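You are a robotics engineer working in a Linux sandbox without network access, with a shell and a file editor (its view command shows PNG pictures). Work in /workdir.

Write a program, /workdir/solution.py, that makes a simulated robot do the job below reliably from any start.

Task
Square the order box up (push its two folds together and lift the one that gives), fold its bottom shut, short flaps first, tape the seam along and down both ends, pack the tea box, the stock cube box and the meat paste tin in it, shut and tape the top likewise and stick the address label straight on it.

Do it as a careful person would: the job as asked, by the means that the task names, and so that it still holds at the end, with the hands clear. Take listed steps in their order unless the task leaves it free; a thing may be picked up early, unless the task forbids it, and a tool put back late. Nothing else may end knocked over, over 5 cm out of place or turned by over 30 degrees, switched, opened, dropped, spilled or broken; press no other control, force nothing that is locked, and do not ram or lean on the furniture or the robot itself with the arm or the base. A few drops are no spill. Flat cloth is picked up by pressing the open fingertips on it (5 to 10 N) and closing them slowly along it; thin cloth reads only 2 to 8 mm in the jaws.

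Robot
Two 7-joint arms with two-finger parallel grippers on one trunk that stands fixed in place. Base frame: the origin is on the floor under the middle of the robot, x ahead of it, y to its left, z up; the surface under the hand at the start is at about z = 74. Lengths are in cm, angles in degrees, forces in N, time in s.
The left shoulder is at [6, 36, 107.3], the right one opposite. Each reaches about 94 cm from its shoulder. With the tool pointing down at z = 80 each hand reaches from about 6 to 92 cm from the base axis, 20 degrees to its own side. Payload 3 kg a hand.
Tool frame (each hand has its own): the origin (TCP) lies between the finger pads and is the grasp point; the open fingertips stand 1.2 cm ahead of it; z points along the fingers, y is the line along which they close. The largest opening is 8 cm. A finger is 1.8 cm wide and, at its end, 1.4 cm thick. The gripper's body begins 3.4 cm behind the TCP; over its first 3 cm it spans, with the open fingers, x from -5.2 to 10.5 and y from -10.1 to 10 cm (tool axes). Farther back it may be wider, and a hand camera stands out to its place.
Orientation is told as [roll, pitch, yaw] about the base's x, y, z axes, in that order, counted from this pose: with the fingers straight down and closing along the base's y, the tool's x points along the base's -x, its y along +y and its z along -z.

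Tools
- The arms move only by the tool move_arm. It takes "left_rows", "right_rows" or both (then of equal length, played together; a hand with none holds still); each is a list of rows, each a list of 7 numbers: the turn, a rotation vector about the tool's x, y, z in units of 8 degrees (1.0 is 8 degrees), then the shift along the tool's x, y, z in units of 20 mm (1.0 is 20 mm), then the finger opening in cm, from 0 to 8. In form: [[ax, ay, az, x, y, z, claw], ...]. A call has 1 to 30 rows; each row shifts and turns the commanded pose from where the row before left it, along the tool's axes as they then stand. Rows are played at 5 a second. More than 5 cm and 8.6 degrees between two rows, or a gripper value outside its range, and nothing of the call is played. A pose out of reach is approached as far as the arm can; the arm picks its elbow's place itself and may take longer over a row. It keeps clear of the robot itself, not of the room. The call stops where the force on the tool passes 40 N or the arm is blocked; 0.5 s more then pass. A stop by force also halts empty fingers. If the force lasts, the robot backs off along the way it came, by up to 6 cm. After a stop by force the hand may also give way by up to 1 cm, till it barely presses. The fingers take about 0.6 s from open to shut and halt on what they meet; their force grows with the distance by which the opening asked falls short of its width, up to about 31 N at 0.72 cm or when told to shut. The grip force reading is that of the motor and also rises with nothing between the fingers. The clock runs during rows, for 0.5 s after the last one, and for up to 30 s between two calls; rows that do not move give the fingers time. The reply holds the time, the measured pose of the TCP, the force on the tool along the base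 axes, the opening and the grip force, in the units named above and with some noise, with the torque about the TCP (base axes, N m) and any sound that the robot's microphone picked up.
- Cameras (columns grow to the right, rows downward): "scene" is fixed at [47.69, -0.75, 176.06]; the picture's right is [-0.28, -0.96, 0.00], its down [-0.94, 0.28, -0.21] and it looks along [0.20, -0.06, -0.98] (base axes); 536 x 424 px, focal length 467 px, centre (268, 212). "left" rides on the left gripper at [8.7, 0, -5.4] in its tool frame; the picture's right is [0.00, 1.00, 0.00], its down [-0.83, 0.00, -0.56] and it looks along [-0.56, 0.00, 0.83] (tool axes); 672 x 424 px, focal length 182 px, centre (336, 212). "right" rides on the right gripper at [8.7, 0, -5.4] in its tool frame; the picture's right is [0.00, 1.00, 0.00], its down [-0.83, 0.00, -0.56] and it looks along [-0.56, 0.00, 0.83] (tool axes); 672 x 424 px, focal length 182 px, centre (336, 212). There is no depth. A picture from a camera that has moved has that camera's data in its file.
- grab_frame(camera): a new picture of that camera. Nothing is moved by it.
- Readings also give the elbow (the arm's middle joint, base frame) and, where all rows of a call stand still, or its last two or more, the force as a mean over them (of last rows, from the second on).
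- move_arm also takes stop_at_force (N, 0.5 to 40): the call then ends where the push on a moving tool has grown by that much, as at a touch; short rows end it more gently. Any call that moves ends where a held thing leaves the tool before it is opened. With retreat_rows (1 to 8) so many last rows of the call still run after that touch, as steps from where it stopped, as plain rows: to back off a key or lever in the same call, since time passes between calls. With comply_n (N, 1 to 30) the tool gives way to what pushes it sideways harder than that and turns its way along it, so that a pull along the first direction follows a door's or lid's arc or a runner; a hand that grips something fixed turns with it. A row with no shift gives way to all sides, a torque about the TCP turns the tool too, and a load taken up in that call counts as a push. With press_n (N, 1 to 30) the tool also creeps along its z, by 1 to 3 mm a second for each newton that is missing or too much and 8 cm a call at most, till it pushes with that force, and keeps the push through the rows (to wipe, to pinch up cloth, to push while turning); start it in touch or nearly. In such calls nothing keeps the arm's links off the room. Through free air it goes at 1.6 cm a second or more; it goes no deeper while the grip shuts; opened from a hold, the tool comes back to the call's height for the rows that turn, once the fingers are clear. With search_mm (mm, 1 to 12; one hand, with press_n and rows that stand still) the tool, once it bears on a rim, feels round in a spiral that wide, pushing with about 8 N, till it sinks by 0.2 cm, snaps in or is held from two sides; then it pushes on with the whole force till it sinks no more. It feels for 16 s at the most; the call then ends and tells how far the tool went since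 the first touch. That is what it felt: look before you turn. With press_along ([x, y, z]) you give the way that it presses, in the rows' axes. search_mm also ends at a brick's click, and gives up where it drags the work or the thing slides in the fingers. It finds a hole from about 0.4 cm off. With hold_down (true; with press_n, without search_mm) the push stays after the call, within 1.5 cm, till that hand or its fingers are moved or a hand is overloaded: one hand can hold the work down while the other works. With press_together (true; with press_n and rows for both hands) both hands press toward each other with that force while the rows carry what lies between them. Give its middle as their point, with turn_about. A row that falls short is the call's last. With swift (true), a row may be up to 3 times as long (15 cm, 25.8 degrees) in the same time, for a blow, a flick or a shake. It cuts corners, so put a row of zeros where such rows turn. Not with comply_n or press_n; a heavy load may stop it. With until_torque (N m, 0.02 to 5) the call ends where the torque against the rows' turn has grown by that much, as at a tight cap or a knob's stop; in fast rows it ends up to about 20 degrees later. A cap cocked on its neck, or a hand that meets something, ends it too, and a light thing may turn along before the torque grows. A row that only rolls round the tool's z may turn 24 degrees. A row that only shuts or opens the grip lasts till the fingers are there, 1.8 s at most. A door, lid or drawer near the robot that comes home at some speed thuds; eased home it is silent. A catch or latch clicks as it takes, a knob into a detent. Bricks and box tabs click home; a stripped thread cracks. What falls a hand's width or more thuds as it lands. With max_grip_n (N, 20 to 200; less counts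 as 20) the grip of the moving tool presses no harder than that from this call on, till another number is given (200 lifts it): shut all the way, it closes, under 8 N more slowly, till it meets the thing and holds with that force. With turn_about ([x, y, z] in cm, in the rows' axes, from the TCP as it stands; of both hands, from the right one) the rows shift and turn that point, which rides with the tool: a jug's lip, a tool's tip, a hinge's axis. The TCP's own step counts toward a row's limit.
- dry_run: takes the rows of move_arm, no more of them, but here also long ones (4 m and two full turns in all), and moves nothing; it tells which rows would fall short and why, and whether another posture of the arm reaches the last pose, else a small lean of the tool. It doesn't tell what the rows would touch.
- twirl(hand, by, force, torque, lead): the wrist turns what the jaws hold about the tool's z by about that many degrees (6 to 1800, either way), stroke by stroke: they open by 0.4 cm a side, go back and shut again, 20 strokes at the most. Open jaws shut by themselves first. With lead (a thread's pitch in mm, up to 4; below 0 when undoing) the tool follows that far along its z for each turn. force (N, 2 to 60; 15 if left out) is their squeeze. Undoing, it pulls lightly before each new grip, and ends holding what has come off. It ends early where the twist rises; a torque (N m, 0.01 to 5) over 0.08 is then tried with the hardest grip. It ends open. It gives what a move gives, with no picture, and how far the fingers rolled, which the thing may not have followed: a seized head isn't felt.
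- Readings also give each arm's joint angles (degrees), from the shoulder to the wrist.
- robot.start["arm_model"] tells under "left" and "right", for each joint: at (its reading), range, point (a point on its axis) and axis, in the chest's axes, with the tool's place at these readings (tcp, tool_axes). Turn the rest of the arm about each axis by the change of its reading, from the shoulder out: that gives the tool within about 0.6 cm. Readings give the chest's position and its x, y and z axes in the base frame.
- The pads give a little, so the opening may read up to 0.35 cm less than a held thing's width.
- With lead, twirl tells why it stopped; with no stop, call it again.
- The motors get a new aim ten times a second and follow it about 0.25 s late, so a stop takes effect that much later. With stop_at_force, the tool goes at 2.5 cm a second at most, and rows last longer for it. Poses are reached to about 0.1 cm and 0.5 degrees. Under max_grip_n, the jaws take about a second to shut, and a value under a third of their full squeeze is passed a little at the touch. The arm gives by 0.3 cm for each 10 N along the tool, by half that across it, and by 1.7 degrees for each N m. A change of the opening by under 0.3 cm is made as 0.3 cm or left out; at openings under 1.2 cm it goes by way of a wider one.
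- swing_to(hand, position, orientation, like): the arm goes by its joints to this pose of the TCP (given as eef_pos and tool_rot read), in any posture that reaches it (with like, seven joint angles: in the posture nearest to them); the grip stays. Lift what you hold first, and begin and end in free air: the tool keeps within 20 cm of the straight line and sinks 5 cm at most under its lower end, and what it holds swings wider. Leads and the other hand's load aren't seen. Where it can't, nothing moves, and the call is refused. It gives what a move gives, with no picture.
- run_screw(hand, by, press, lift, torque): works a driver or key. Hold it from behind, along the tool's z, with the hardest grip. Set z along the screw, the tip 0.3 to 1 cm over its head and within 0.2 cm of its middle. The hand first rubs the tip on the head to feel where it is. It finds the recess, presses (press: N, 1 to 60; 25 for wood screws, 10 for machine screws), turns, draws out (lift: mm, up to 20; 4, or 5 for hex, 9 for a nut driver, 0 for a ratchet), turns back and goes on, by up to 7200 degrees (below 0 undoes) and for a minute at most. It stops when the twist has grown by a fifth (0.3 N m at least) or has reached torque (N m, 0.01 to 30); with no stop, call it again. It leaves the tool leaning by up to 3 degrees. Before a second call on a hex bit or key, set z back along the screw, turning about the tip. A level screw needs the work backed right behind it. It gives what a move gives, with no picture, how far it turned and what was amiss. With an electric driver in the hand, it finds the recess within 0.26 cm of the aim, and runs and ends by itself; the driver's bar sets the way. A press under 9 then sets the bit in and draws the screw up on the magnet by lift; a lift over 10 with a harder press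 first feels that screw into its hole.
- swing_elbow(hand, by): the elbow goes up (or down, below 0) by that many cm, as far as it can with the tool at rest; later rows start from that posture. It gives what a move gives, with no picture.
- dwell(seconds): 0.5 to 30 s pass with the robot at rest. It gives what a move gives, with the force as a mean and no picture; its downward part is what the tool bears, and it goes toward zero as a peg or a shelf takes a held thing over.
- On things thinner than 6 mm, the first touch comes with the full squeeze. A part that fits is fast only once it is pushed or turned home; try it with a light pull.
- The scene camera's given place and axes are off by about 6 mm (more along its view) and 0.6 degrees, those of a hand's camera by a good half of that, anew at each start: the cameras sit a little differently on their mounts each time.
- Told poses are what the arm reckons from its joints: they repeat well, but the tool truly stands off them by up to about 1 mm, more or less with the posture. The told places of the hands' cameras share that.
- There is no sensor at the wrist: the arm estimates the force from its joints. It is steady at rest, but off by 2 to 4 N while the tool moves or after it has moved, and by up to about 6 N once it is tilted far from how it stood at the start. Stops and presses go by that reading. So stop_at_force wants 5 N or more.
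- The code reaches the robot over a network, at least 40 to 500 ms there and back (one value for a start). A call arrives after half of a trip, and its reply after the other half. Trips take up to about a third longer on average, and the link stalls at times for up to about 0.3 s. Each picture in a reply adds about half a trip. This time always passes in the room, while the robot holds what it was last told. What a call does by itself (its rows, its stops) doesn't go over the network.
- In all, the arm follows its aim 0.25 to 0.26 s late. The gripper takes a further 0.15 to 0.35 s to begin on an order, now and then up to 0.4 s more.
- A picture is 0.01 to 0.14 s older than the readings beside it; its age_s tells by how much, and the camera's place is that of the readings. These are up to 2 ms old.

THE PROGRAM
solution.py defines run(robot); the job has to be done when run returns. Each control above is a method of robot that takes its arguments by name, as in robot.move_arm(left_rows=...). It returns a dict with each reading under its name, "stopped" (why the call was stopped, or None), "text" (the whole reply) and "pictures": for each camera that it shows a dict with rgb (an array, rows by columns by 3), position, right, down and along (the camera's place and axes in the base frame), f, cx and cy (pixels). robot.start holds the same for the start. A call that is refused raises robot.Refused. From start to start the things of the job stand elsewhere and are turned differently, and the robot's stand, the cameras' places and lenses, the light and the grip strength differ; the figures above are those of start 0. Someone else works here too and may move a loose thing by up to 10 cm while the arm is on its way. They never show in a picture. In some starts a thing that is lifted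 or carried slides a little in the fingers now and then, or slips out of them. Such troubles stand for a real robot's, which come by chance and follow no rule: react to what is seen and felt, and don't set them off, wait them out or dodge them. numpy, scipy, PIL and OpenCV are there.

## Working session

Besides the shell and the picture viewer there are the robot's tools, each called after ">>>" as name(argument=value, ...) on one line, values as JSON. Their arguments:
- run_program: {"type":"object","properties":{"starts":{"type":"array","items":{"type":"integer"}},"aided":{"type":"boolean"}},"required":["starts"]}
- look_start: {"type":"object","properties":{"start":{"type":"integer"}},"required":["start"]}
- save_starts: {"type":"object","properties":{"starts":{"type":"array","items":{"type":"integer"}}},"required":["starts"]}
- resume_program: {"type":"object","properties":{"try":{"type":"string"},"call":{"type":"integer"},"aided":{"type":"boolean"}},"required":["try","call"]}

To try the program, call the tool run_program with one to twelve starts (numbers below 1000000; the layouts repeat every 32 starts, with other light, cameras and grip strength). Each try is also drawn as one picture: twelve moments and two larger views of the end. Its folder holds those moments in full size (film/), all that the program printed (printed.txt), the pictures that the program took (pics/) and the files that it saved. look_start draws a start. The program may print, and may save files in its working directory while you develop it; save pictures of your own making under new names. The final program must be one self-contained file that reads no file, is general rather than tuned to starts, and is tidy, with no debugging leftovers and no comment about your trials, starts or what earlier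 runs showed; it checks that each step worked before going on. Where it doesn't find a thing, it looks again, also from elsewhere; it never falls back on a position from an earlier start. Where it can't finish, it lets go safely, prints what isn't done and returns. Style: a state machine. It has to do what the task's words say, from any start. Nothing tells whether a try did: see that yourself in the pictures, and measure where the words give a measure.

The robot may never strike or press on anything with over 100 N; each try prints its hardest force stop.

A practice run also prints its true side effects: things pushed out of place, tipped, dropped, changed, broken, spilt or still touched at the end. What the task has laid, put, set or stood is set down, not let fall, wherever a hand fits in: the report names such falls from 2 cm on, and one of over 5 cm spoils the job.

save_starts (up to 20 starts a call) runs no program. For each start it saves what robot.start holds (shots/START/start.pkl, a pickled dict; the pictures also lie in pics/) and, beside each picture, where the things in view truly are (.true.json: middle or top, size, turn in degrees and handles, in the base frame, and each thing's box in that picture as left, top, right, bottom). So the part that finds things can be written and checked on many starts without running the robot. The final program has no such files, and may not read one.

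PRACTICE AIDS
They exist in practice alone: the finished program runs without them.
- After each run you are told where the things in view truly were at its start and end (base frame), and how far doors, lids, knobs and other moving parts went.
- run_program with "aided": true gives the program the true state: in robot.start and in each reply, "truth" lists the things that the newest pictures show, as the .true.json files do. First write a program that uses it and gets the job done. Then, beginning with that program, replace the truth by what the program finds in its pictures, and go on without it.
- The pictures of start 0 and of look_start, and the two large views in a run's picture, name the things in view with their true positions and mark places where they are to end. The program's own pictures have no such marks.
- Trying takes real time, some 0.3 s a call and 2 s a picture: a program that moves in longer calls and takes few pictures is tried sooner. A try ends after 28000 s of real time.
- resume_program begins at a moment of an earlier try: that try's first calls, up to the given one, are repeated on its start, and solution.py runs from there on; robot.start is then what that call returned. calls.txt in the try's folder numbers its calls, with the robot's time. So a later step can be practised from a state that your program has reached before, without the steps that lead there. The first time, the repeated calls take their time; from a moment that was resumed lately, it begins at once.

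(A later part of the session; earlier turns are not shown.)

```bash
cd /workdir; sed -n 420,900p src/c_job.py
```

```text
            missing = 11 - (self.arms.squeeze(clamp.spot.across) - unloaded)
            if missing < 1.5:
                return clamp
            clamp = clamp.but(gap=clamp.gap - min(missing / 35, 0.3))
            check(clamp.gap > -1.4, 'the hands found no box between them')

    def quarter_turn(self, clamp, unloaded, spot, height):
        """Lift the box, turn its near side up, set it down and let go. Returns the open clamp."""
        arms = self.arms
        way = [clamp.but(spot=clamp.spot.toward(spot, turn / 90), height=22, turn=turn) for turn in range(0, 91, 15)]
        turned = arms.move([held.poses() for held in way], step=1.5)
        above, clamp = (way[-1], way[-1].but(height=height + 0.1)) if turned else (way[0], clamp)
        arms.move([above.poses(), clamp.but(height=clamp.height + 3).poses()], step=1.5)
        held = arms.squeeze(spot.across) - unloaded > 3
        arms.move([clamp.poses(), clamp.poses(), clamp.poses(2, 2)], step=0.4)
        check(turned and held, 'the box was not turned')
        return clamp.but(gap=2)

    def leave(self, clamp):
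        self.arms.move([clamp.but(height=clamp.height + 6, gap=3).poses(), clamp.but(height=34, gap=8).poses()])

    def stand_on_end(self):
        """Clamp the tube between the hands and stand it up with its bottom flaps on top."""
        arms, tube = self.arms, self.find_box('lying', 'flat', 'open')
        self.bench = self.choose_bench()
        clamp = self.tube_clamp(tube)
        hold, low = clamp.height, clamp.but(height=clamp.height - 1.3)
        arms.travel([clamp.but(height=29).poses(3, 6)], claw=4.5)
        check(arms.move([low.poses(2, 5)], step=2), 'a hand met something beside the tube')
        unloaded = arms.squeeze(tube.across)
        arms.move([low.poses(0.3, 2), clamp.but(height=hold - 0.4).poses(0, 0.8), clamp.poses(-0.2, -0.2)], step=0.4)
        clamp = self.tighten(clamp.but(height=hold + 0.3, gap=-0.4), unloaded)
        clamp = self.tighten(clamp.but(height=hold + 1.5), unloaded)
        spot = Spot(self.bench.x + hold - HALF_WIDTH, self.bench.y, 0)
        self.leave(self.quarter_turn(clamp, unloaded, spot, TUBE / 2 + clamp.spot.distance(tube)))
        self.box = replace(self.bench, yaw=-90)
        return 'fold_short_flaps'

    # ---- folding an end shut

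    def slide_box(self, goal, *shapes):
        """Look at the box. Unless it stands at the goal, take it by a long flap and slide it there."""
        arms, start = self.arms, self.find_box(*shapes)
        if start.distance(goal) < 2.5 and abs(start.yaw - goal.yaw) < 6:
            return start

        def pinch(share, up=0.0):
            spot = start.toward(goal, share)
            return (spot.point(0, -(WIDTH + BOARD) / 2, self.deck + FLAP - 2.3 + up),
                    pointing_down(spot.yaw + (180 if min(start.yaw, goal.yaw) < -55 else 0)))

        arms.travel([{'right': pinch(0, 8)}], claw=5)
        check(arms.go('right', pinch(0), step=2), 'the hand came down on the box')
        check(0.15 < arms.grip('right', 0, max_grip_n=200) < 0.8, 'the jaws missed the flap')
        check(arms.go('right', *map(pinch, np.linspace(0, 1, 13)[1:]), step=1.5), 'the box met something')
        arms.grip('right', 4)
        arms.go('right', pinch(1, 8))
        arms.travel([{'right': pinch(0.3, 12)}])
        self.box = goal
        box = self.find_box(*shapes)
        check(box.distance(goal) < 3 and abs(box.yaw - goal.yaw) < 7, 'the box did not follow the hand')
        return box

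    def fold_short_flaps(self):
        """Bend both short flaps far into the box, so that they spring back only to level."""
        arms, hinge = self.arms, self.deck - 0.62
        if self.upright:
            box = self.slide_box(replace(self.bench, yaw=-38), 'open', 'short flaps shut')
        else:
            box = self.find_box('open', 'lying', 'short flaps shut')
            self.done.add('square the box up')

        def hands(angle, radius, gap=0.0, up=0.0):
            poses = {}
            for hand, side in SIDE.items():
                out = -side * box.along
                aside = side * box.across if box.yaw > -55 else -box.across
                lean = rot(np.cross(Z, out), -15 * ramp(angle, 50, 0))
                tool_axes = lean @ axes(-Z, aside * cosd(28) + out * sind(28))
                inner = -np.sign(tool_axes[:, 1] @ out)
                tip = (0.9 * ramp(angle, 70, 100), inner * (5.4 - 1.4 * ramp(angle, 70, 100)), 1.2)
                flap, face = Z * cosd(angle) - out * sind(angle), out * cosd(angle) + Z * sind(angle)
                point = box.point(up=hinge + up) + LENGTH / 2 * out + 2 * aside + radius * flap + (BOARD + gap) * face
                poses[hand] = placing(tip, point, tool_axes)
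            return poses

        def fold(angles):
            return [hands(angle, np.interp(angle, (0, 90, 128, 135), (7, 5, 4, 3.8))) for angle in angles]

        arms.travel([hands(0, 7, 1.8, 5)], claw=8)
        check(arms.move([hands(0, 7, 1.8)], step=0.5, stop_at_force=10), 'a finger came down on a flap')
        check(arms.move(fold(range(0, 121, 10)), step=1) or arms.move(fold((105, 120)), step=0.5, stop_at_force=14),
              'the short flaps jammed')
        for angle in range(130, 171, 10):
            if not arms.move(fold((angle - 5, angle)), step=0.4, stop_at_force=14):
                break
        arms.move([dict(arms.aim)] * 10)
        arms.move([hands(back, 4.2) for back in range(angle - 20, 69, -10)], step=1)
        self.rise(self.deck + 14)
        return 'fold_long_flaps'

    def on_long_flap(self, hand, angle, gap=0.0, up=0.0):
        """The fingertips against the outside of the long flap on the hand's own side."""
        out = SIDE[hand] * self.box.across
        flap, face = Z * cosd(angle) - out * sind(angle), out * cosd(angle) + Z * sind(angle)
        point = (self.box.point(0, SIDE[hand] * WIDTH / 2, self.deck - 0.27 + up)
                 + max(3.75, 6 - angle / 40) * flap + (BOARD + gap) * face)
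        tip = np.interp(angle, (55, 75), (-0.9, 0.9)), 0, 1.2
        return placing(tip, point, rot(np.cross(Z, out), 25) @ axes(-Z, out))

    def fold_long_flaps(self):
        arms = self.arms
        self.slide_box(self.bench, 'short flaps shut', 'open', 'long flaps ajar')

        def hands(angle, gap=0.0, up=0.0):
            return {hand: self.on_long_flap(hand, angle, gap, up) for hand in SIDE}

        arms.travel([hands(0, 3, 8)], claw=5)
        arms.move([hands(0, 1.5)], step=2)
        if not arms.move([hands(angle) for angle in range(0, 61, 10)], step=1, stop_at_force=15):
            arms.move([hands(0, 1.5), hands(0, 3, 10)], step=2)
            self.fold_over_short_flap()
        arms.move([hands(angle) for angle in (70, 80, 90, 98)], step=1)
        arms.move([hands(angle) for angle in range(80, 19, -10)], step=1)
        arms.move([hands(20, 3, 10)])
        return 'tape'

    def fold_over_short_flap(self):
        """Where the goods kept the near short flap from being creased flat, it blocks the long ones.

        The left hand lays its fingers on it and steadies the box while the right hand starts its flap.
        """
        arms, box, flap = self.arms, self.box, self.on_long_flap

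        def holding(back, up, lean=58):
            return placing((0.9, 0, -1.3), box.point(-HALF_LENGTH - back, 0, self.deck - 0.3 + up),
                           rot(box.across, -lean) @ axes(-Z, -box.along))

        arms.travel([{'left': holding(4, 16, 20)}, {'left': holding(1, 8)}, {'left': holding(0, 4)}], claw=3)
        unloaded = arms.force('left')
        arms.go('left', holding(0, -0.3), step=0.5, stop_at_force=14)
        arms.bear_down('left', 18, unloaded)
        arms.go('right', flap('right', 0, 1.5), step=2)
        check(arms.go('right', *[flap('right', angle) for angle in range(0, 61, 10)], step=1, stop_at_force=20),
              'the right long flap jammed')
        arms.go('left', holding(0, 1), holding(5, 3), holding(6, 16, 20), step=2)
        arms.travel([{'left': flap('left', 0, 8, 12)}, {'left': flap('left', 0, 3, 8)}], claw=5)
        arms.go('left', flap('left', 0, 1.5), step=2)
        both = [{'left': flap('left', angle), 'right': flap('right', 60 + angle / 6)} for angle in range(0, 61, 10)]
        check(arms.move(both, step=1, stop_at_force=20), 'the left long flap jammed')

    # ---- taping

    def tape(self):
        self.find_gun()
        self.find_box('long flaps ajar', 'short flaps shut', 'shut')
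        self.done.add(f'fold the {self.end} shut')
        self.lay_strip()
        return 'inspect_tape'

    def inspect_tape(self):
        self.find_gun()
        box = self.find_box('shut', 'long flaps ajar')
        views = self.cameras.look(*SIDE)
        self.arms.cruise([{'left': (box.point(-HALF_LENGTH - 13, 5, self.deck + up), pointing_down(box.yaw, 25))}
                          for up in (17, 10)])
        views += self.cameras.look('left')
        self.rise(self.deck + 17, 'left')
        if see_tape(views, box, self.deck):
            self.done.add(f'tape the {self.end}')
        elif self.strips[self.end] < 3:
            self.lay_strip()
            raise Setback('the seam needed another strip of tape')
        return 'tidy_gun'

    def tidy_gun(self):
        """See that the tape gun lies where it was taken from. The job does not wait long for that."""
        onward = 'take_label' if self.upright else 'turn_upright'
        if self.visits[self.stage('tidy_gun')] == self.VISITS:
            return onward
        gun, home = self.find_gun(), self.gun_home
        if not home or not gun.fallen and gun.distance(home) < 2 and abs(wrap(gun.yaw - home.yaw)) < 10:
            self.gun_home = None
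            if self.box.distance(self.bench) > 6 and self.box_can_go(self.bench):
                self.draw_box(self.bench)
            return onward
        self.take_gun()
        try:
            if gun.fallen:
                self.present_gun()
        finally:
            self.return_gun()
        return 'tidy_gun'

    def lay_strip(self):
        self.take_gun()
        try:
            self.present_gun()
            self.hold_flaps()
            self.start_tape()
            self.run_tape()
            self.strips[self.end] += 1
        finally:
            self.return_gun()
        self.rise(self.deck + 12, 'left')

    def on_flaps(self, box, up):
        return placing((0.9, 0, 1.2), box.point(-9, 0, self.deck + up), rot(box.across, -12) @ axes(-Z, -box.along))

    def hold_flaps(self):
        """The left hand holds both long flaps down near the robot's end."""
        self.arms.travel([{'left': self.on_flaps(self.box, 10)}], claw=8)
        unloaded = self.arms.force('left')
        check(self.arms.go('left', self.on_flaps(self.box, -0.2), step=1) and self.arms.bear_down('left', 22, unloaded),
              'the long flaps could not be held down')

    def draw_box(self, goal):
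        """Slide the box with the fingertips on its long flaps."""
        self.park('right')
        self.hold_flaps()
        depth = self.arms.aim['left'][0][2] - self.on_flaps(self.box, 0)[0][2]
        self.arms.go('left', *[self.on_flaps(self.box.toward(goal, share), depth) for share in (0.25, 0.5, 0.75, 1)],
                     step=0.6, turn=2)
        self.box = goal
        self.rise(self.deck + 15, 'left')

    def hold_edge(self):
        """The left hand moves out of the gun's way and holds the box by its left edge."""
        arms, box = self.arms, self.box

        def pose(across, up):
            return placing((-0.9, 0, 1.2), box.point(2, across, self.deck + up),
                           axes(-box.across * sind(55) - Z * cosd(55), Z))

        position, tool_axes = arms.aim['left']
        aside = position + 8 * Z + 24 * box.across
        arms.go('left', (position + 5 * Z, tool_axes), (aside, axes(-Z, -box.along)), step=3)
        arms.travel([{'left': p} for p in ((aside, axes(-Z, -box.across)), pose(15, 4), pose(7.6, 1.2))], claw=6)
        unloaded = arms.force('left')
        arms.go('left', pose(7.6, -0.2), step=0.4)
        arms.bear_down('left', 20, unloaded)

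    def gun_grip(self, gun, up=0.0):
        shift, turn = self.gun_slip
        return placing(shift, gun.point(up=HANDLE_HEIGHT + up), axes(-Z, -gun.along) @ turn.T)

    @property
    def roller(self):
        shift, turn = self.gun_slip
        return shift + turn @ ROLLER

    def gun_pose(self, along, up, tilt=0.0, across=0.0, twist=0.0):
        """The roller at that place from the middle of the box's upper end, the gun tilted toward the robot.

        With twist, the hand rolls on against the handle and so urges the roller toward the robot.
        """
        box = self.box
        position, tool_axes = placing(self.roller, box.point(along, across, self.deck + up),
                                      rot(box.across, -tilt) @ axes(box.across, Z) @ self.gun_slip[1].T)
        return position, rot(box.across, twist) @ tool_axes

    def allow_for_creep(self, length):
        """The gun has slid that far out of the jaws."""
        shift, turn = self.gun_slip
        self.gun_slip = shift - length * turn @ X, turn

    def holds_gun(self, hand='right'):
        return abs(self.arms.width(hand) - HANDLE_WIDTH) < 0.4

    def gun_hand(self, box, gun, margin=-0.5, ignored=()):
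        """The hand that can take the gun with the box standing there, if possible the right one; or None."""
        pose = gun.point(-PLATE_OVERHANG * gun.fallen, 0, HANDLE_HEIGHT), pointing_down(gun.yaw)
        for hand in ('right', 'left') if gun.y > box.y else ('right',):
            if (not gun.pitch and spare_reach(hand, pose) > 1.5 + margin
                    and self.room_by_box(hand_outline(hand, pose, 5), 'tape gun', *ignored, box=box) > margin):
                return hand
        return None

    def topples(self, box):
        """The slides that lay a standing gun over, clear of the box and on the table; the one with more room first."""
        gun = self.things['tape gun']

        def room(side, *ignored):
            roll = gun.point(0, side * (ROLL_RADIUS + HANDLE_HEIGHT))
            laid = Spot(*roll[:2], gun.yaw - side * gun.pitch).moved(-ROLL[0], side * ROLL[1])
            outline = outline_of('tape gun', replace(laid, fallen=side > 0))
            return min(self.room_by_box(outline, 'tape gun', *ignored, box=box) + 2,
                       roll[0] - self.table_edge - 3, 92 - roll[0])

        return [7 * side * gun.across for side in sorted((1, -1), key=room, reverse=True) if room(side, *GOODS) > 0]

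    def free_gun(self):
        """Lay the gun over, or slide it to where a hand can take it. If the box is in the way, slide that aside first."""
        gun = self.things['tape gun']

        def slides(box, margin):
            shifts = self.topples(box) if gun.pitch else self.drags('tape gun', partial(self.gun_hand, box), box)
            return (shift for shift in islice(shifts, 4) if self.touch('tape gun', shift, box, margin))

        shift = next(slides(self.box, -0.5), None)
        if shift is not None:
            self.drag('tape gun', shift)
            return
        places = [Spot(self.bench.x - back, self.bench.y + aside, self.bench.yaw + turn)
                  for back, aside, turn in product((0, 5), (-15, -8, 0, 8, 15), (-20, 0, 20))
                  if not back or self.bench.x - back > self.table_edge + 11]
        for box in sorted(places, key=lambda box: box.distance(self.box) + abs(box.yaw - self.box.yaw) / 5):
            if self.box_can_go(box) and (self.gun_hand(box, gun, 1.5) or next(slides(box, 1.5), None) is not None):
                self.draw_box(box)
                return
        raise Setback('there is no room to take the tape gun')

    def take_gun(self):
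        """Bring the gun over its own place in the right hand, from wherever it lies, and the box to its bench."""
        gun = self.things['tape gun']
        astray = self.box.distance(self.bench) > 3.5 or abs(self.box.yaw - self.bench.yaw) > 10
        if astray and self.gun_hand(self.bench, gun) and self.box_can_go(self.bench):
            self.draw_box(self.bench)
            raise Setback('the box had to be slid back to its place')
        hand = self.gun_hand(self.box, gun)
        if hand != 'right':
            self.gun_home = self.gun_home or gun
            (self.pass_gun if hand else self.free_gun)()
            raise Setback('the tape gun did not lie where the right hand could take it')
        # From any other side than the right it has to pass over the flaps, and its nose may droop.
        approach, lift = (22, 18) if gun.y < self.box.y - 22 else (self.deck + 12, self.deck + 21)
        if gun.y > self.box.y - 12:
            self.park('left')
        gun = self.grasp_gun('right', approach)
        self.gun_home = self.gun_home or gun
        self.arms.go('right', *[within_reach('right', self.gun_grip(gun.toward(self.gun_home, share), lift))
                                for share in (0, 0.5, 1)], step=2.5)
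        if astray:
            self.return_gun()
            raise Setback('the tape gun had to be taken out of the way of the box')

    def grasp_gun(self, hand, approach):
        """Come down on its handle from that height, looking on the way. Returns where it lies."""
        arms, gun = self.arms, self.things['tape gun']
        easy = bearing(gun.centre - SHOULDER[hand]) - 45 * SIDE[hand]
        gun = self.things['tape gun'] = replace(gun, yaw=easy + wrap(gun.yaw - easy))
        for up, back, shares in ((approach, 6, (0.5, 1)), (12, 2, (1,))):
            above = gun.point(-back, 0, HANDLE_HEIGHT + up)
            arms.travel([{hand: within_reach(hand, (above, pointing_down(gun.yaw * share)))} for share in shares],
                        claw=8)
            self.look_closely(hand, 'tape gun')
            gun = self.things['tape gun']
        self.gun_slip = BEHIND_PLATE if gun.fallen else NO_SLIP
        arms.travel([{hand: self.gun_grip(gun, 6)}], claw=5, stop_at_force=15)
        check(arms.go(hand, self.gun_grip(gun), step=0.5, stop_at_force=10), 'the hand came down on the tape gun')
        self.close_on_gun(hand)
        self.handled.add('tape gun')
        return gun

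    def close_on_gun(self, hand):
        self.arms.grip(hand, 0, max_grip_n=200)
        check(self.holds_gun(hand), 'the jaws missed the tape gun')

    def pass_gun(self):
        """The left hand hangs the gun beside the box. The right one takes it from the other side and lays it down."""
        arms, box, hanging = self.arms, self.box, self.left_of_box()
        self.park('right')
        gun = self.grasp_gun('left', self.deck + 12)
        way = [within_reach('left', self.gun_grip(gun.toward(box.moved(0, 19), share), self.deck + 21))
               for share in (0, 0.5, 1)]
        facing = hanging[0] + PLATE_OVERHANG * (Z if gun.fallen else -Z), axes(-box.across, Z)
        waiting = shifted(hanging, -14 * box.across)
        try:
            arms.travel([{'left': pose} for pose in (*way, facing)], step=2.5, turn=6)
            arms.travel([{'right': shifted(self.beside_box(), 10 * Z)}, {'right': waiting}], claw=6)
            arms.go('right', hanging, step=1.5)
            self.close_on_gun('right')
        except Setback:
            if self.holds_gun('left'):
                arms.grip('right', 6)
                self.park('right')
                arms.go('left', *way[::-1], step=2.5, turn=6)
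                arms.go('left', self.gun_grip(gun), step=0.5, stop_at_force=7)
            raise
        arms.grip('left', 6)
        arms.go('left', shifted(facing, 14 * box.across), step=2)
        self.gun_slip = NO_SLIP if gun.fallen else BEHIND_PLATE
        self.return_gun()

    def left_of_box(self):
        """Where the gun hangs for the left hand to work on it."""
        return self.box.point(0, 19, 36), axes(self.box.across, Z)

    def beside_box(self):
        """Where the gun hangs on its way between its place and the box."""
        return self.box.point(4, -28, 29), axes(self.box.across, Z)

    def present_gun(self):
        """Hang the gun beyond the far end. Its weight can turn it in the jaws, so the left hand looks how it sits."""
        arms, gun = self.arms, self.things['tape gun']
        check(self.holds_gun(), 'the tape gun slipped from the jaws')
        arms.travel([{'right': self.beside_box()}], step=2.5, turn=6)
        if gun.fallen:
            self.right_gun(turn_over=True)
        else:
            arms.travel([{'right': self.gun_pose(16.5, -2, 0, -15)}], step=2.5, turn=6)
        for last in (False, True):
            arms.travel([{'right': self.gun_pose(16.5, -2)}], step=2.5, turn=6)
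            arms.travel([{'left': (self.box.point(-6, 4, self.deck + 29), pointing_down(self.box.yaw, 45))}])
            self.gun_slip = see_gun_slip(self.cameras.look('left'), arms.pose('right')) or self.gun_slip
            check(self.gun_slip[0][0] > -2.5, 'the tape gun has slid down in the jaws')
            if last or self.gun_slip[1][0, 2] < sind(6):
                return
            self.right_gun()

    def right_gun(self, turn_over=False):
        """Hang the gun to the left of the box, where the left fingertips push it back into line with the jaws."""
        arms, box, shift, hanging = self.arms, self.box, self.gun_slip[0], self.left_of_box()
        high = shifted(hanging, (self.deck - 7) * Z)
        aside = box.point(0, 42, 36), pointing_down(box.yaw)

        def pushing(gap):
            return placing((0, 0, 1.2), hanging[0] + hanging[1] @ (shift + (-9, 0, 2.5 + gap)), axes(-box.across, Z))

        arms.travel([{'left': aside}, {'left': pushing(13)}], claw=1)
        self.rise(self.deck + 29, 'right')
        arms.travel([{'right': high}, {'right': hanging}], step=2.5)
        arms.go('left', pushing(6), step=2.5)
        arms.go('left', pushing(0), step=0.5, stop_at_force=10)
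        arms.travel([{'left': pushing(13)}, {'left': aside}])
        self.gun_slip = shift, np.eye(3)
        if turn_over:
            self.turn_gun_over()
            arms.travel([{'left': aside}])
        arms.travel([{'right': high}, {'right': self.gun_pose(16.5, 11.5)}], step=2.5)

    def turn_gun_over(self):
        """The left hand takes the handle's end and turns the hanging gun half round; the right one takes it back."""
        arms, box, hanging = self.arms, self.box, self.left_of_box()

        def at_end(up, swing=-90, across=0.0):
            return hanging[0] + (10 - PLATE_OVERHANG + up) * Z + across * box.across, pointing_down(box.yaw + swing)

        arms.travel([{'left': at_end(6, across=14)}, {'left': at_end(6)}], claw=6)
        check(arms.go('left', at_end(0), step=0.5, stop_at_force=10), 'the hand came down on the tape gun')
        self.close_on_gun('left')
        arms.grip('right', 6)
        arms.go('right', shifted(hanging, -14 * box.across), step=2)
        arms.go('left', at_end(0, 0), at_end(0, 90), turn=5)
        hanging = shifted(hanging, -PLATE_OVERHANG * Z)
        arms.go('right', shifted(hanging, -14 * box.across), shifted(hanging, -5 * box.across), hanging, step=1.5)
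        self.close_on_gun('right')
        arms.grip('left', 6)
        arms.go('left', at_end(6, 90), at_end(6, 90, 14), step=2)
        self.gun_slip = NO_SLIP

    def roll(self, *points, **options):
        """Take the roller through points as gun_pose has them. Returns whether tape was heard coming off the roll."""
        self.arms.go('right', *[self.gun_pose(*point) for point in points], pivot=self.roller, **options)
        check(self.arms.width('right') > 1, 'the tape gun slipped from the jaws')
        return 'rip' in self.arms.heard

    def start_tape(self):
        """Press the tape onto the far end and roll it up to the edge.

        The gun pries a weak grip open, but the grip stiffens the farther the handle twists in it.
        """
        wall, tilt = HALF_LENGTH + ROLLER_RADIUS - 1.1, 7
        for twist in np.interp(self.arms.grip_force('right'), (20, 28), (13, 0)) + np.array([0, 5, 10]):
            self.roll((15, -1, tilt), (15, -TAIL, tilt), step=1.5, turn=4)
            taken = self.roll((wall, -TAIL, tilt), (wall, -TAIL, tilt, 0, twist), (wall, 2.4 - TAIL, tilt, 0, twist),
                              step=0.4, turn=3)
            self.allow_for_creep(0.04 * twist)
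            if taken:
                self.roll((wall, -0.4, tilt, 0, twist), (wall, -0.4, tilt), step=0.4, turn=3)
                self.roll((wall, 1.0, tilt), (wall, 1.6, tilt), (11.3, 1.9, 10), step=0.3)
                return
            self.roll((wall, 2.4 - TAIL, tilt), (15, 2.4 - TAIL, tilt), step=0.5, turn=3)
        raise Setback('the tape did not take on the far end')

    def roller_at(self):
        """How far along and how far up the roller is aimed, as gun_pose counts."""
        position, tool_axes = self.arms.aim['right']
        offset = position + tool_axes @ self.roller - self.box.point(up=self.deck)
        return offset @ self.box.along, offset[2]
```

```bash
cd /workdir; sed -n 900,1280p src/c_job.py
```

```text
    def feel_for_wall(self):
        """Press the roller toward the near end until it bears on it. Returns how far along that is."""
        arms, along, unloaded = self.arms, self.box.along, self.arms.force('right')
        for _ in range(6):
            arms.go('right', *[arms.aim['right']] * 12, **arms.pressing('right', along, 5, unloaded))
            arms.sync('right')
            if (unloaded - arms.force('right')) @ along > 2.5 or self.roller_at()[0] > -13.3:
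                break
        return min(self.roller_at()[0], -11.5)

    def run_tape(self):
        """Roll the tape along the seam and down the near end, and cut it."""
        arms, roll = self.arms, self.roll
        level = ROLLER_RADIUS - 0.2
        roll((11.3, 1.6, 10))
        arms.bear_down('right', 9, arms.force('right'))
        self.allow_for_creep(self.roller_at()[1] - level)
        roll((7.5, level, 16), step=0.5)
        self.hold_edge()
        roll((-10, level, 18), step=0.7)
        roll((-11, level, 40), (-11.5, level - 0.25, 60), (-12.2, level - 0.35, 78), step=0.4, turn=5)
        # No tape comes off while the roller is caught on the edge. Then it has to go round it more widely.
        for out in (-14.8, -15.8, -16.8):
            roll((-13.5, 0.6, 78), (out, 0.2, 78), (out, -0.9, 78), step=0.3)
            wall = self.feel_for_wall()
            if roll((wall + 0.15, -1.5, 78), (wall + 0.33, -TAIL, 78), step=0.5):
                break
        # The blade cuts when the gun is tilted up. In a weak grip it sags, and so forces the jaws a little apart.
        for closer, up, tilt in CUTTING:
            sag = min(np.degrees((arms.width('right') - HANDLE_WIDTH) / FINGER_WIDTH), 10)
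            roll((wall + closer, up - TAIL, tilt, 0, -sag), step=0.5, turn=3)
            if 'snap' in arms.heard:
                break
        roll((wall - 5, -TAIL, 41), step=1)
        roll((wall - 5, 0, 41), (wall - 4, 4, 10), (-4, 4, 5, -20), step=2.5, turn=6)

    def return_gun(self):
        """Lay the gun in its place, for as long as it stays in the jaws."""
        arms, home = self.arms, self.gun_home

        def held():
            return arms.width('right') > 1

        position, way = arms.pose('right')[0], [self.beside_box(), self.gun_grip(home, 18)]
        if np.linalg.norm((position - home.centre)[:2]) < 5:
            del way[0]
        elif held() and (position - self.box.centre) @ self.box.across > -15:
            self.rise(self.deck + 29, 'right')
            way[0] = shifted(way[0], self.deck * Z)
        for pose in way:
            if held() and not arms.go('right', pose, step=2.5, turn=6) and held():
                with suppress(arms.robot.Refused):
                    arms.swing('right', pose)
        if held():
            arms.sync('right')
            arms.go('right', self.gun_grip(home, 1.5), step=1.5)
        if held():
            height = arms.aim['right'][0][2] - self.gun_grip(home)[0][2]
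            arms.shift({'right': -(height + 0.2) * Z}, step=0.3, stop_at_force=7)
            self.things['tape gun'] = home
        arms.grip('right', 5)
        self.rise(24, 'right')

    # ---- packing

    def packing_spot(self, bench=None):
        """In line with the right arm, the open box leaves room for its wrist between the flaps."""
        bench = bench or self.bench
        return replace(bench, yaw=bearing(bench.centre - SHOULDER['right']) - 10)

    def turn_upright(self):
        """Clamp the box by its long walls and turn it over, resting it on its end half way."""
        arms, box = self.arms, self.find_box('shut')
        first_hold, last_hold, off_centre = 13.2, 9.0, 3.0
        clamp = Clamp(box.moved(-off_centre), HALF_WIDTH, first_hold, rolls=(-35, -35), gap=2)
        arms.travel([clamp.but(height=28, gap=5).poses()], claw=4.5)
        check(arms.move([clamp.poses()], step=2), 'a hand met something beside the box')
        unloaded = arms.squeeze(box.across)
        clamp = self.tighten(clamp.but(gap=-0.4), unloaded)
        clamp = self.quarter_turn(clamp, unloaded, self.bench, HALF_LENGTH + off_centre)

        clamp = clamp.but(spot=self.bench.moved(self.deck - first_hold - last_hold), height=HALF_LENGTH + off_centre,
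                          rolls=(-90, -90))
        arms.travel([clamp.but(turn=turn).poses() for turn in (75, 0)])
        unloaded = arms.squeeze(box.across)
        clamp = self.tighten(clamp.but(turn=0, gap=-0.4), unloaded)
        self.leave(self.quarter_turn(clamp, unloaded, self.packing_spot().moved(off_centre), last_hold))
        self.box, self.upright = self.packing_spot(), True
        return 'pack'

    def pack(self):
        name = next(name for name in STOWAGE if name not in self.packed)
        self.slide_box(self.packing_spot(), 'open')
        if name not in self.handled or not self.lies_in_box(name):
            self.find_thing(name)
            if self.make_room(name):
                return 'pack'
            self.carry(name, *self.pick(name))
            check(self.lies_in_box(name), f'the {name} is not in the box')
        self.packed.add(name)
        del self.things[name]
        if len(self.packed) < len(STOWAGE):
            return 'pack'
        self.done.add('pack the goods')
        self.bench = self.choose_bench()
        return 'fold_short_flaps'

    def lies_in_box(self, name):
        box, hand = self.box, STOWAGE[name].hand
        for along, across in ((0, -3 * SIDE[hand]), (-4, -8 * SIDE[hand])):
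            self.arms.travel([{hand: (box.point(along, across, 27), pointing_down(box.yaw - 90 * SIDE[hand]))}])
            if see_in_box(*self.cameras.look(hand), name, box):
                return True
        return False

    def grips(self, name, spot, margin=0.4, ignored=(), box=None):
        """The ways to take one of the goods from that spot, the best first, as (swing, pose)."""
        stowage = STOWAGE[name]
        easy = bearing(spot.centre - SHOULDER[stowage.hand]) - 30 * SIDE[stowage.hand]
        ways = []
        for turn in range(0, 360, 20 if stowage.tilt and not spot.fallen else 180):
            swing = easy + wrap(spot.yaw + turn - easy)
            pose = (spot.point(up=stowage.grip_height) + stowage.overhang * heading(swing),
                    pointing_down(swing, stowage.tilt))
            if abs(swing - easy) < 125 and spare_reach(stowage.hand, pose) > margin + 0.5:
                outline = hand_outline(stowage.hand, pose, min(8, GOODS[name][1] + 2.4))
                room = self.room_by_box(outline, name, *ignored, box=box) - min(self.bumps[name] // 2, 2)
                if room > margin:
                    ways.append((abs(swing - easy) / 100 - min(room, 2), swing, pose))
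        return [way[1:] for way in sorted(ways, key=lambda way: way[0])]

    def make_room(self, name):
        """If the hand cannot take the thing or stow it, move the box, or else the thing. Returns whether it did."""
        def can_take(box, margin):
            return self.grips(name, self.things[name], margin, box=box)

        def can_stow(box, margin):
            return spare_reach(STOWAGE[name].hand, self.stowed(name, box)) > margin

        if can_take(self.box, 0.4) and can_stow(self.box, 2):
            return False
        boxes = [box for box in map(self.packing_spot, self.benches())
                 if box.distance(self.box) > 3 and can_stow(box, 4) and self.box_can_go(box)]
        better = [box for box in boxes if can_take(box, 1.2)] or ([] if can_stow(self.box, 2) else boxes)
        if better:
            self.bench = replace(min(better, key=self.box.distance), yaw=self.bench.yaw)
            return True
        if can_take(self.box, 0.4):
            return False
        for shift in self.drags(name, partial(self.grips, name), self.box):
            if self.touch(name, shift, self.box):
                self.drag(name, shift)
                return True
        apart = self.things[name].distance
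        farthest = max(boxes, key=apart, default=self.box)
        check(apart(farthest) > apart(self.box) + 2, f'there is no room to take the {name}')
        self.bench = replace(farthest, yaw=self.bench.yaw)
        return True

    def drags(self, name, can_take, box):
        """The slides that let the hand take the thing, the shortest first; after them those that shove goods."""
        spot = self.things[name]
        corners = outline_of(name, spot)
        least, most = min(0, self.table_edge + 6 - corners[:, 0].mean()), max(0, 88 - corners[:, 0].max())
        steps = range(-20, 21, 2)
        shifts = sorted(grid([dx for dx in steps if least <= dx <= most], steps, [0]), key=np.linalg.norm)
        for (shoved, margin), shift in product(product(((), GOODS), (1.5, 0.7)), shifts[1:]):
            if can_take(replace(spot, x=spot.x + shift[0], y=spot.y + shift[1]), margin, shoved):
                rooms = [self.room_by_box(corners + share * shift, name, *shoved, box=box)
                         for share in np.linspace(0, 1, 6)]
                if min(rooms) > min(rooms[0], 1) - 0.1:
                    yield shift

    def touch(self, name, shift, box, margin=-0.5):
        """How to put the fingertips on top of a thing for that slide, as (hand, opening, pose), or None."""
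        spot = self.things[name]
        (length, width, height, *middle), *other_blocks = blocks_of(name, spot)
        lead = 1.2 * unit(shift) + spot.along * (unit(shift) @ spot.along) * (length - width) / 2
        top = spot.point(*middle, height) + lead
        hand = 'left' if top[1] > box.y + 4 else 'right'
        ahead = bearing(top - SHOULDER[hand])

        def leaning(tip, toward, lean, swing):
            return placing(tip, top, rot(heading(toward + 90), -lean) @ pointing_down(toward + swing))

        def room(opening, pose):
            return min(3, *(min(spare_reach(hand, at), self.room_by_box(hand_outline(hand, at, opening), name, box=box))
                            for at in (pose, shifted(pose, shift / 2), shifted(pose, shift))))

        ways = [(1, leaning((0.9, 0, 1.2), ahead, lean, -SIDE[hand] * turn))
                for lean, turn in product((10, 14), range(-90, 91, 15))]
        if spot.pitch:
            ways = [way for way in ways if clearance(hand_outline(hand, way[1], 1), spot, other_blocks) > 0]
        # With open jaws, the edge of the far pad reaches farther. The near finger then hangs beside the thing.
        elif max(room(*way) for way in ways) < margin:
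            lean, back = min(30, np.degrees(np.arcsin((height - 0.5) / 9.4))), 1.5 if other_blocks else 0
            poses = [shifted(leaning((0, -4 * side, 1.2), ahead + turn, lean, 90 * side), -back * heading(ahead + turn))
                     for side, turn in product((SIDE[hand], -SIDE[hand]), (0, -15, 15, -30, 30))]
            beside = other_blocks or blocks_of(name, spot)
            ways = [(8, pose) for pose in poses if clearance(hand_outline(hand, pose, 8), spot, beside) > -0.5]
        best = max(ways, key=lambda way: room(*way), default=None)
        return (hand, *best) if best and room(*best) > margin else None

    def drag(self, name, shift):
        """Slide a thing with the fingertips on its top."""
        arms, spot, touch = self.arms, self.things[name], self.touch(name, shift, self.box)
        check(touch, f'there is no room to slide the {name}')
        hand, opening, pose = touch
        self.park('left' if hand == 'right' else 'right')
        back = unit((SHOULDER[hand] - pose[0]) * (1, 1, 0))
        above = shifted(pose, (self.deck + 11) * Z + 3 * back)
        arms.travel([{hand: shifted(above, 5 * back)}, {hand: above}], claw=opening)
        arms.raise_elbow(hand)
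        self.handled.add(name)
        self.slide(hand, pose, shift, 7 if name in GOODS or spot.pitch else 14)
        self.things[name] = replace(spot, x=spot.x + shift[0], y=spot.y + shift[1])

    def holds(self, name):
        """By its width, or by its height if it has fallen on its side."""
        return any(abs(self.arms.width(STOWAGE[name].hand) - size + 0.1) < 0.4 for size in GOODS[name][1:])

    def pick(self, name):
        """Take hold of one of the goods. Returns how, as grips does."""
        arms, hand = self.arms, STOWAGE[name].hand
        ways = self.grips(name, self.things[name])
        check(ways, f'there is no room to take the {name}')
        swing, pose = ways[0]
        arms.travel([{hand: (pose[0] + 26 * Z - 6 * X, pointing_down(swing / 2))}, {hand: shifted(pose, 20 * Z)}])
        arms.raise_elbow(hand)
        arms.travel([{hand: shifted(pose, 11 * Z)}])
        check(self.look_closely(hand, name), f'the {name} has been moved')
        ways = self.grips(name, self.things[name], margin=-0.3)
        check(ways, f'there is no room to take the {name}')
        swing, pose = min(ways, key=lambda way: np.linalg.norm(turn_between(pose[1], way[1][1])))
        arms.travel([{hand: shifted(pose, 4 * Z)}], claw=min(8, GOODS[name][1] + 2.4))
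        if not arms.go(hand, pose, step=0.5, stop_at_force=8):
            self.bumps[name] += 1
            raise Setback(f'the hand met something on its way to the {name}')
        arms.grip(hand, 0, max_grip_n=20)
        self.handled.add(name)
        check(self.holds(name), f'the jaws missed the {name}')
        return swing, pose

    @staticmethod
    def stowed(name, box):
        """The pose that sets the thing on the floor of the box, on the lower edge of the side that it leans to."""
        stowage = STOWAGE[name]
        side, lean = SIDE[stowage.hand], rot(box.across, stowage.lean)
        edge = np.sign(stowage.lean) * GOODS[name][1] / 2 * box.along
        return (box.point(*stowage.place, 2 * BOARD + stowage.spare) + edge
                - lean @ (edge + stowage.overhang * side * box.across - stowage.grip_height * Z),
                lean @ pointing_down(box.yaw - 90 * side, stowage.tilt))

    def carry(self, name, swing, start):
        """Take the thing over the box and stow it; failing that, put it back."""
        arms, box, stowage = self.arms, self.box, STOWAGE[name]
        hand, goal = stowage.hand, self.stowed(name, box)
        final_swing = box.yaw - 90 * SIDE[hand]
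        entry = box.point(0.65 * (goal[0] - box.centre) @ box.along, (goal[0] - box.centre) @ box.across, 25), goal[1]
        midway = np.append((start[0] + entry[0])[:2] / 2, TABLE + 26)
        way = [shifted(start, 8 * Z), shifted(start, (TABLE + 25 - start[0][2]) * Z - 3 * X),
               (midway, pointing_down((swing + final_swing) / 2, stowage.tilt)), entry]
        arms.go(hand, way[0], step=2)
        check(self.holds(name), f'the {name} slipped from the jaws')
        try:
            arms.travel([{hand: pose} for pose in way[1:]], step=3)
            self.stow(name, entry, goal)
        except Setback:
            self.rise(25, hand)
            if self.holds(name):
                arms.go(hand, *way[-2::-1], step=3)
                arms.go(hand, start, step=0.5, stop_at_force=8)
            raise

    def stow(self, name, entry, goal):
        arms, box, stowage = self.arms, self.box, STOWAGE[name]
        hand = stowage.hand
        check(self.holds(name), f'the {name} slipped from the jaws')
        outward = -np.sign(stowage.lean) * box.along if stowage.lean else box.across
        check(arms.go(hand, shifted(entry, -14 * Z), shifted(goal, 4 * Z), step=0.5, stop_at_force=8),
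              f'the {name} met the box on its way in')
        # If it lands on a neighbour, it is tried a little farther out.
        for out in (0.4, 0.8):
            if arms.go(hand, shifted(goal, out * outward + 3 * Z), shifted(goal, out * outward + 1.2 * Z),
                       step=0.3, stop_at_force=6):
                arms.go(hand, shifted(goal, (out - 0.4) * outward), step=0.3, stop_at_force=6)
                break
        check(arms.reading['stopped'] or arms.pose(hand)[0][2] < goal[0][2] + 0.8,
              f'the {name} did not get to the floor of the box')
        arms.grip(hand, arms.width(hand) + 1 + max(stowage.lean, 0) / 12)
        arms.go(hand, shifted(goal, 4 * Z), shifted(entry, -14 * Z), entry, step=1.5)

    # ---- labelling

    def label_spot(self):
        return self.box.moved(0, 4.3)

    @staticmethod
    def at_label(spot, along, up, pitch, ahead):
        """The jaws lie across the spot's line, and the point that far ahead of the TCP is at the place given."""
        fingers = spot.along * cosd(pitch) - Z * sind(pitch)
        return placing((0, 0, ahead), spot.point(along, 0, up), axes(fingers, spot.across))

    def see_label_in_feeder(self, views):
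        return see_label(views, self.things['label feeder'].moved(-3), FEEDER_HEIGHT)

    def take_label(self):
        """Lift the end that stands out of the feeder with one finger, pinch it and peel the label off."""
        arms = self.arms
        self.find_box('shut')
        label = self.seek('label', self.see_label_in_feeder)
        arms.travel([{'left': self.at_label(label, -3.8, 13, 50, 9)}], claw=5)
        label = see_label(self.cameras.look('left'), label, FEEDER_HEIGHT)
        check(label, 'the label is not where it was')
        pose = partial(self.at_label, label)
        check(arms.go('left', pose(-3.8, 7.8, 50, 5), pose(-3.8, 7.8, 50, 1.2), step=0.5, stop_at_force=8),
              'the hand met something at the feeder')
        arms.go('left', pose(-3.1, 8.2, 50, 1.2), pose(-3.1, 9.3, 50, 1.2), step=0.3)
        arms.go('left', pose(-1.9, 7.65, 50, 3.3), step=0.2, claw=2.5)
        arms.grip('left', 0, max_grip_n=200)
        check(arms.go('left', pose(-1.9, 11, 50, 3.3), step=0.4)
              and arms.go('left', pose(-6, self.deck + 11, 50, 3.3), step=1),
              'the label slipped from the jaws', back_to='smooth_label')
        return 'lay_label'

    def lay_label(self):
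        """Lay it down far end first. A right fingertip holds that end while the left finger is drawn off the glue."""
        arms, deck, flap = self.arms, self.deck, self.label_spot()
        pose = partial(self.at_label, flap)

        def holding(across, up):
            return placing((-0.9, -4.7, 1.2), flap.point(4.6, across - 1.5, deck + up), axes(flap.across - Z, Z))

        arms.grip('left', 0, max_grip_n=200)
        arms.travel([{'right': holding(-14, 12)}], claw=8)
        arms.travel([{'left': pose(6.6, deck + 4, 45, 10.9)}], step=3)
        arms.go('left', pose(6.6, deck + 2, 45, 10.9), pose(6.6, deck + 0.8, 45, 10.9), pose(2.2, deck + 1.6, 50, 7.1),
                pose(-1.6, deck + 0.15, 60, 3.3), step=0.4)
        arms.go('right', holding(-5, 2), holding(0, 1.5), step=2)
        unloaded = arms.force('right')
        arms.go('right', holding(0, -0.1), step=0.4)
        arms.bear_down('right', 10, unloaded)
        arms.grip('left', 2.5)
        arms.go('left', pose(-1.6, deck + 0.15, 60, 7.5), step=0.4)
        arms.go('left', pose(-1.6, deck + 2, 60, 16))
        arms.go('right', holding(0, 1.5), holding(-14, 12), step=2.5)
        return 'smooth_label'

    def find_label_on_box(self):
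        """If it is neither there nor in the feeder, it still sticks to the finger."""
        self.find_box('shut')
        views = self.cameras.look(*SIDE)
        label = see_label(views, self.label_spot(), self.deck)
        if not label:
            raise Setback('the label is not on the box',
                          back_to='take_label' if self.see_label_in_feeder(views) else 'lay_label')
        return label

    def smooth_label(self):
        """Rub the label on from its middle outward, by spreading the fingertips on it."""
        arms, label = self.arms, self.find_label_on_box()
        for across in (0.9, -0.9, 2.7, -2.7):
            touch = placing((0, 0, 1.2), label.point(0, across, self.deck), pointing_down(label.yaw - 90))
            arms.travel([{'left': shifted(touch, 1.5 * Z)}])
            arms.grip('left', 0.3)
            unloaded = arms.force('left')
            arms.go('left', shifted(touch, -0.3 * Z), step=0.4)
            arms.bear_down('left', 12, unloaded)
            arms.grip('left', 8)
            arms.go('left', shifted(touch, 1.5 * Z))
        if abs(self.find_label_on_box().yaw - self.box.yaw) < 10:
            self.done.add('stick the label on')
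        return None


def run(robot):
    Job(robot).run()
```

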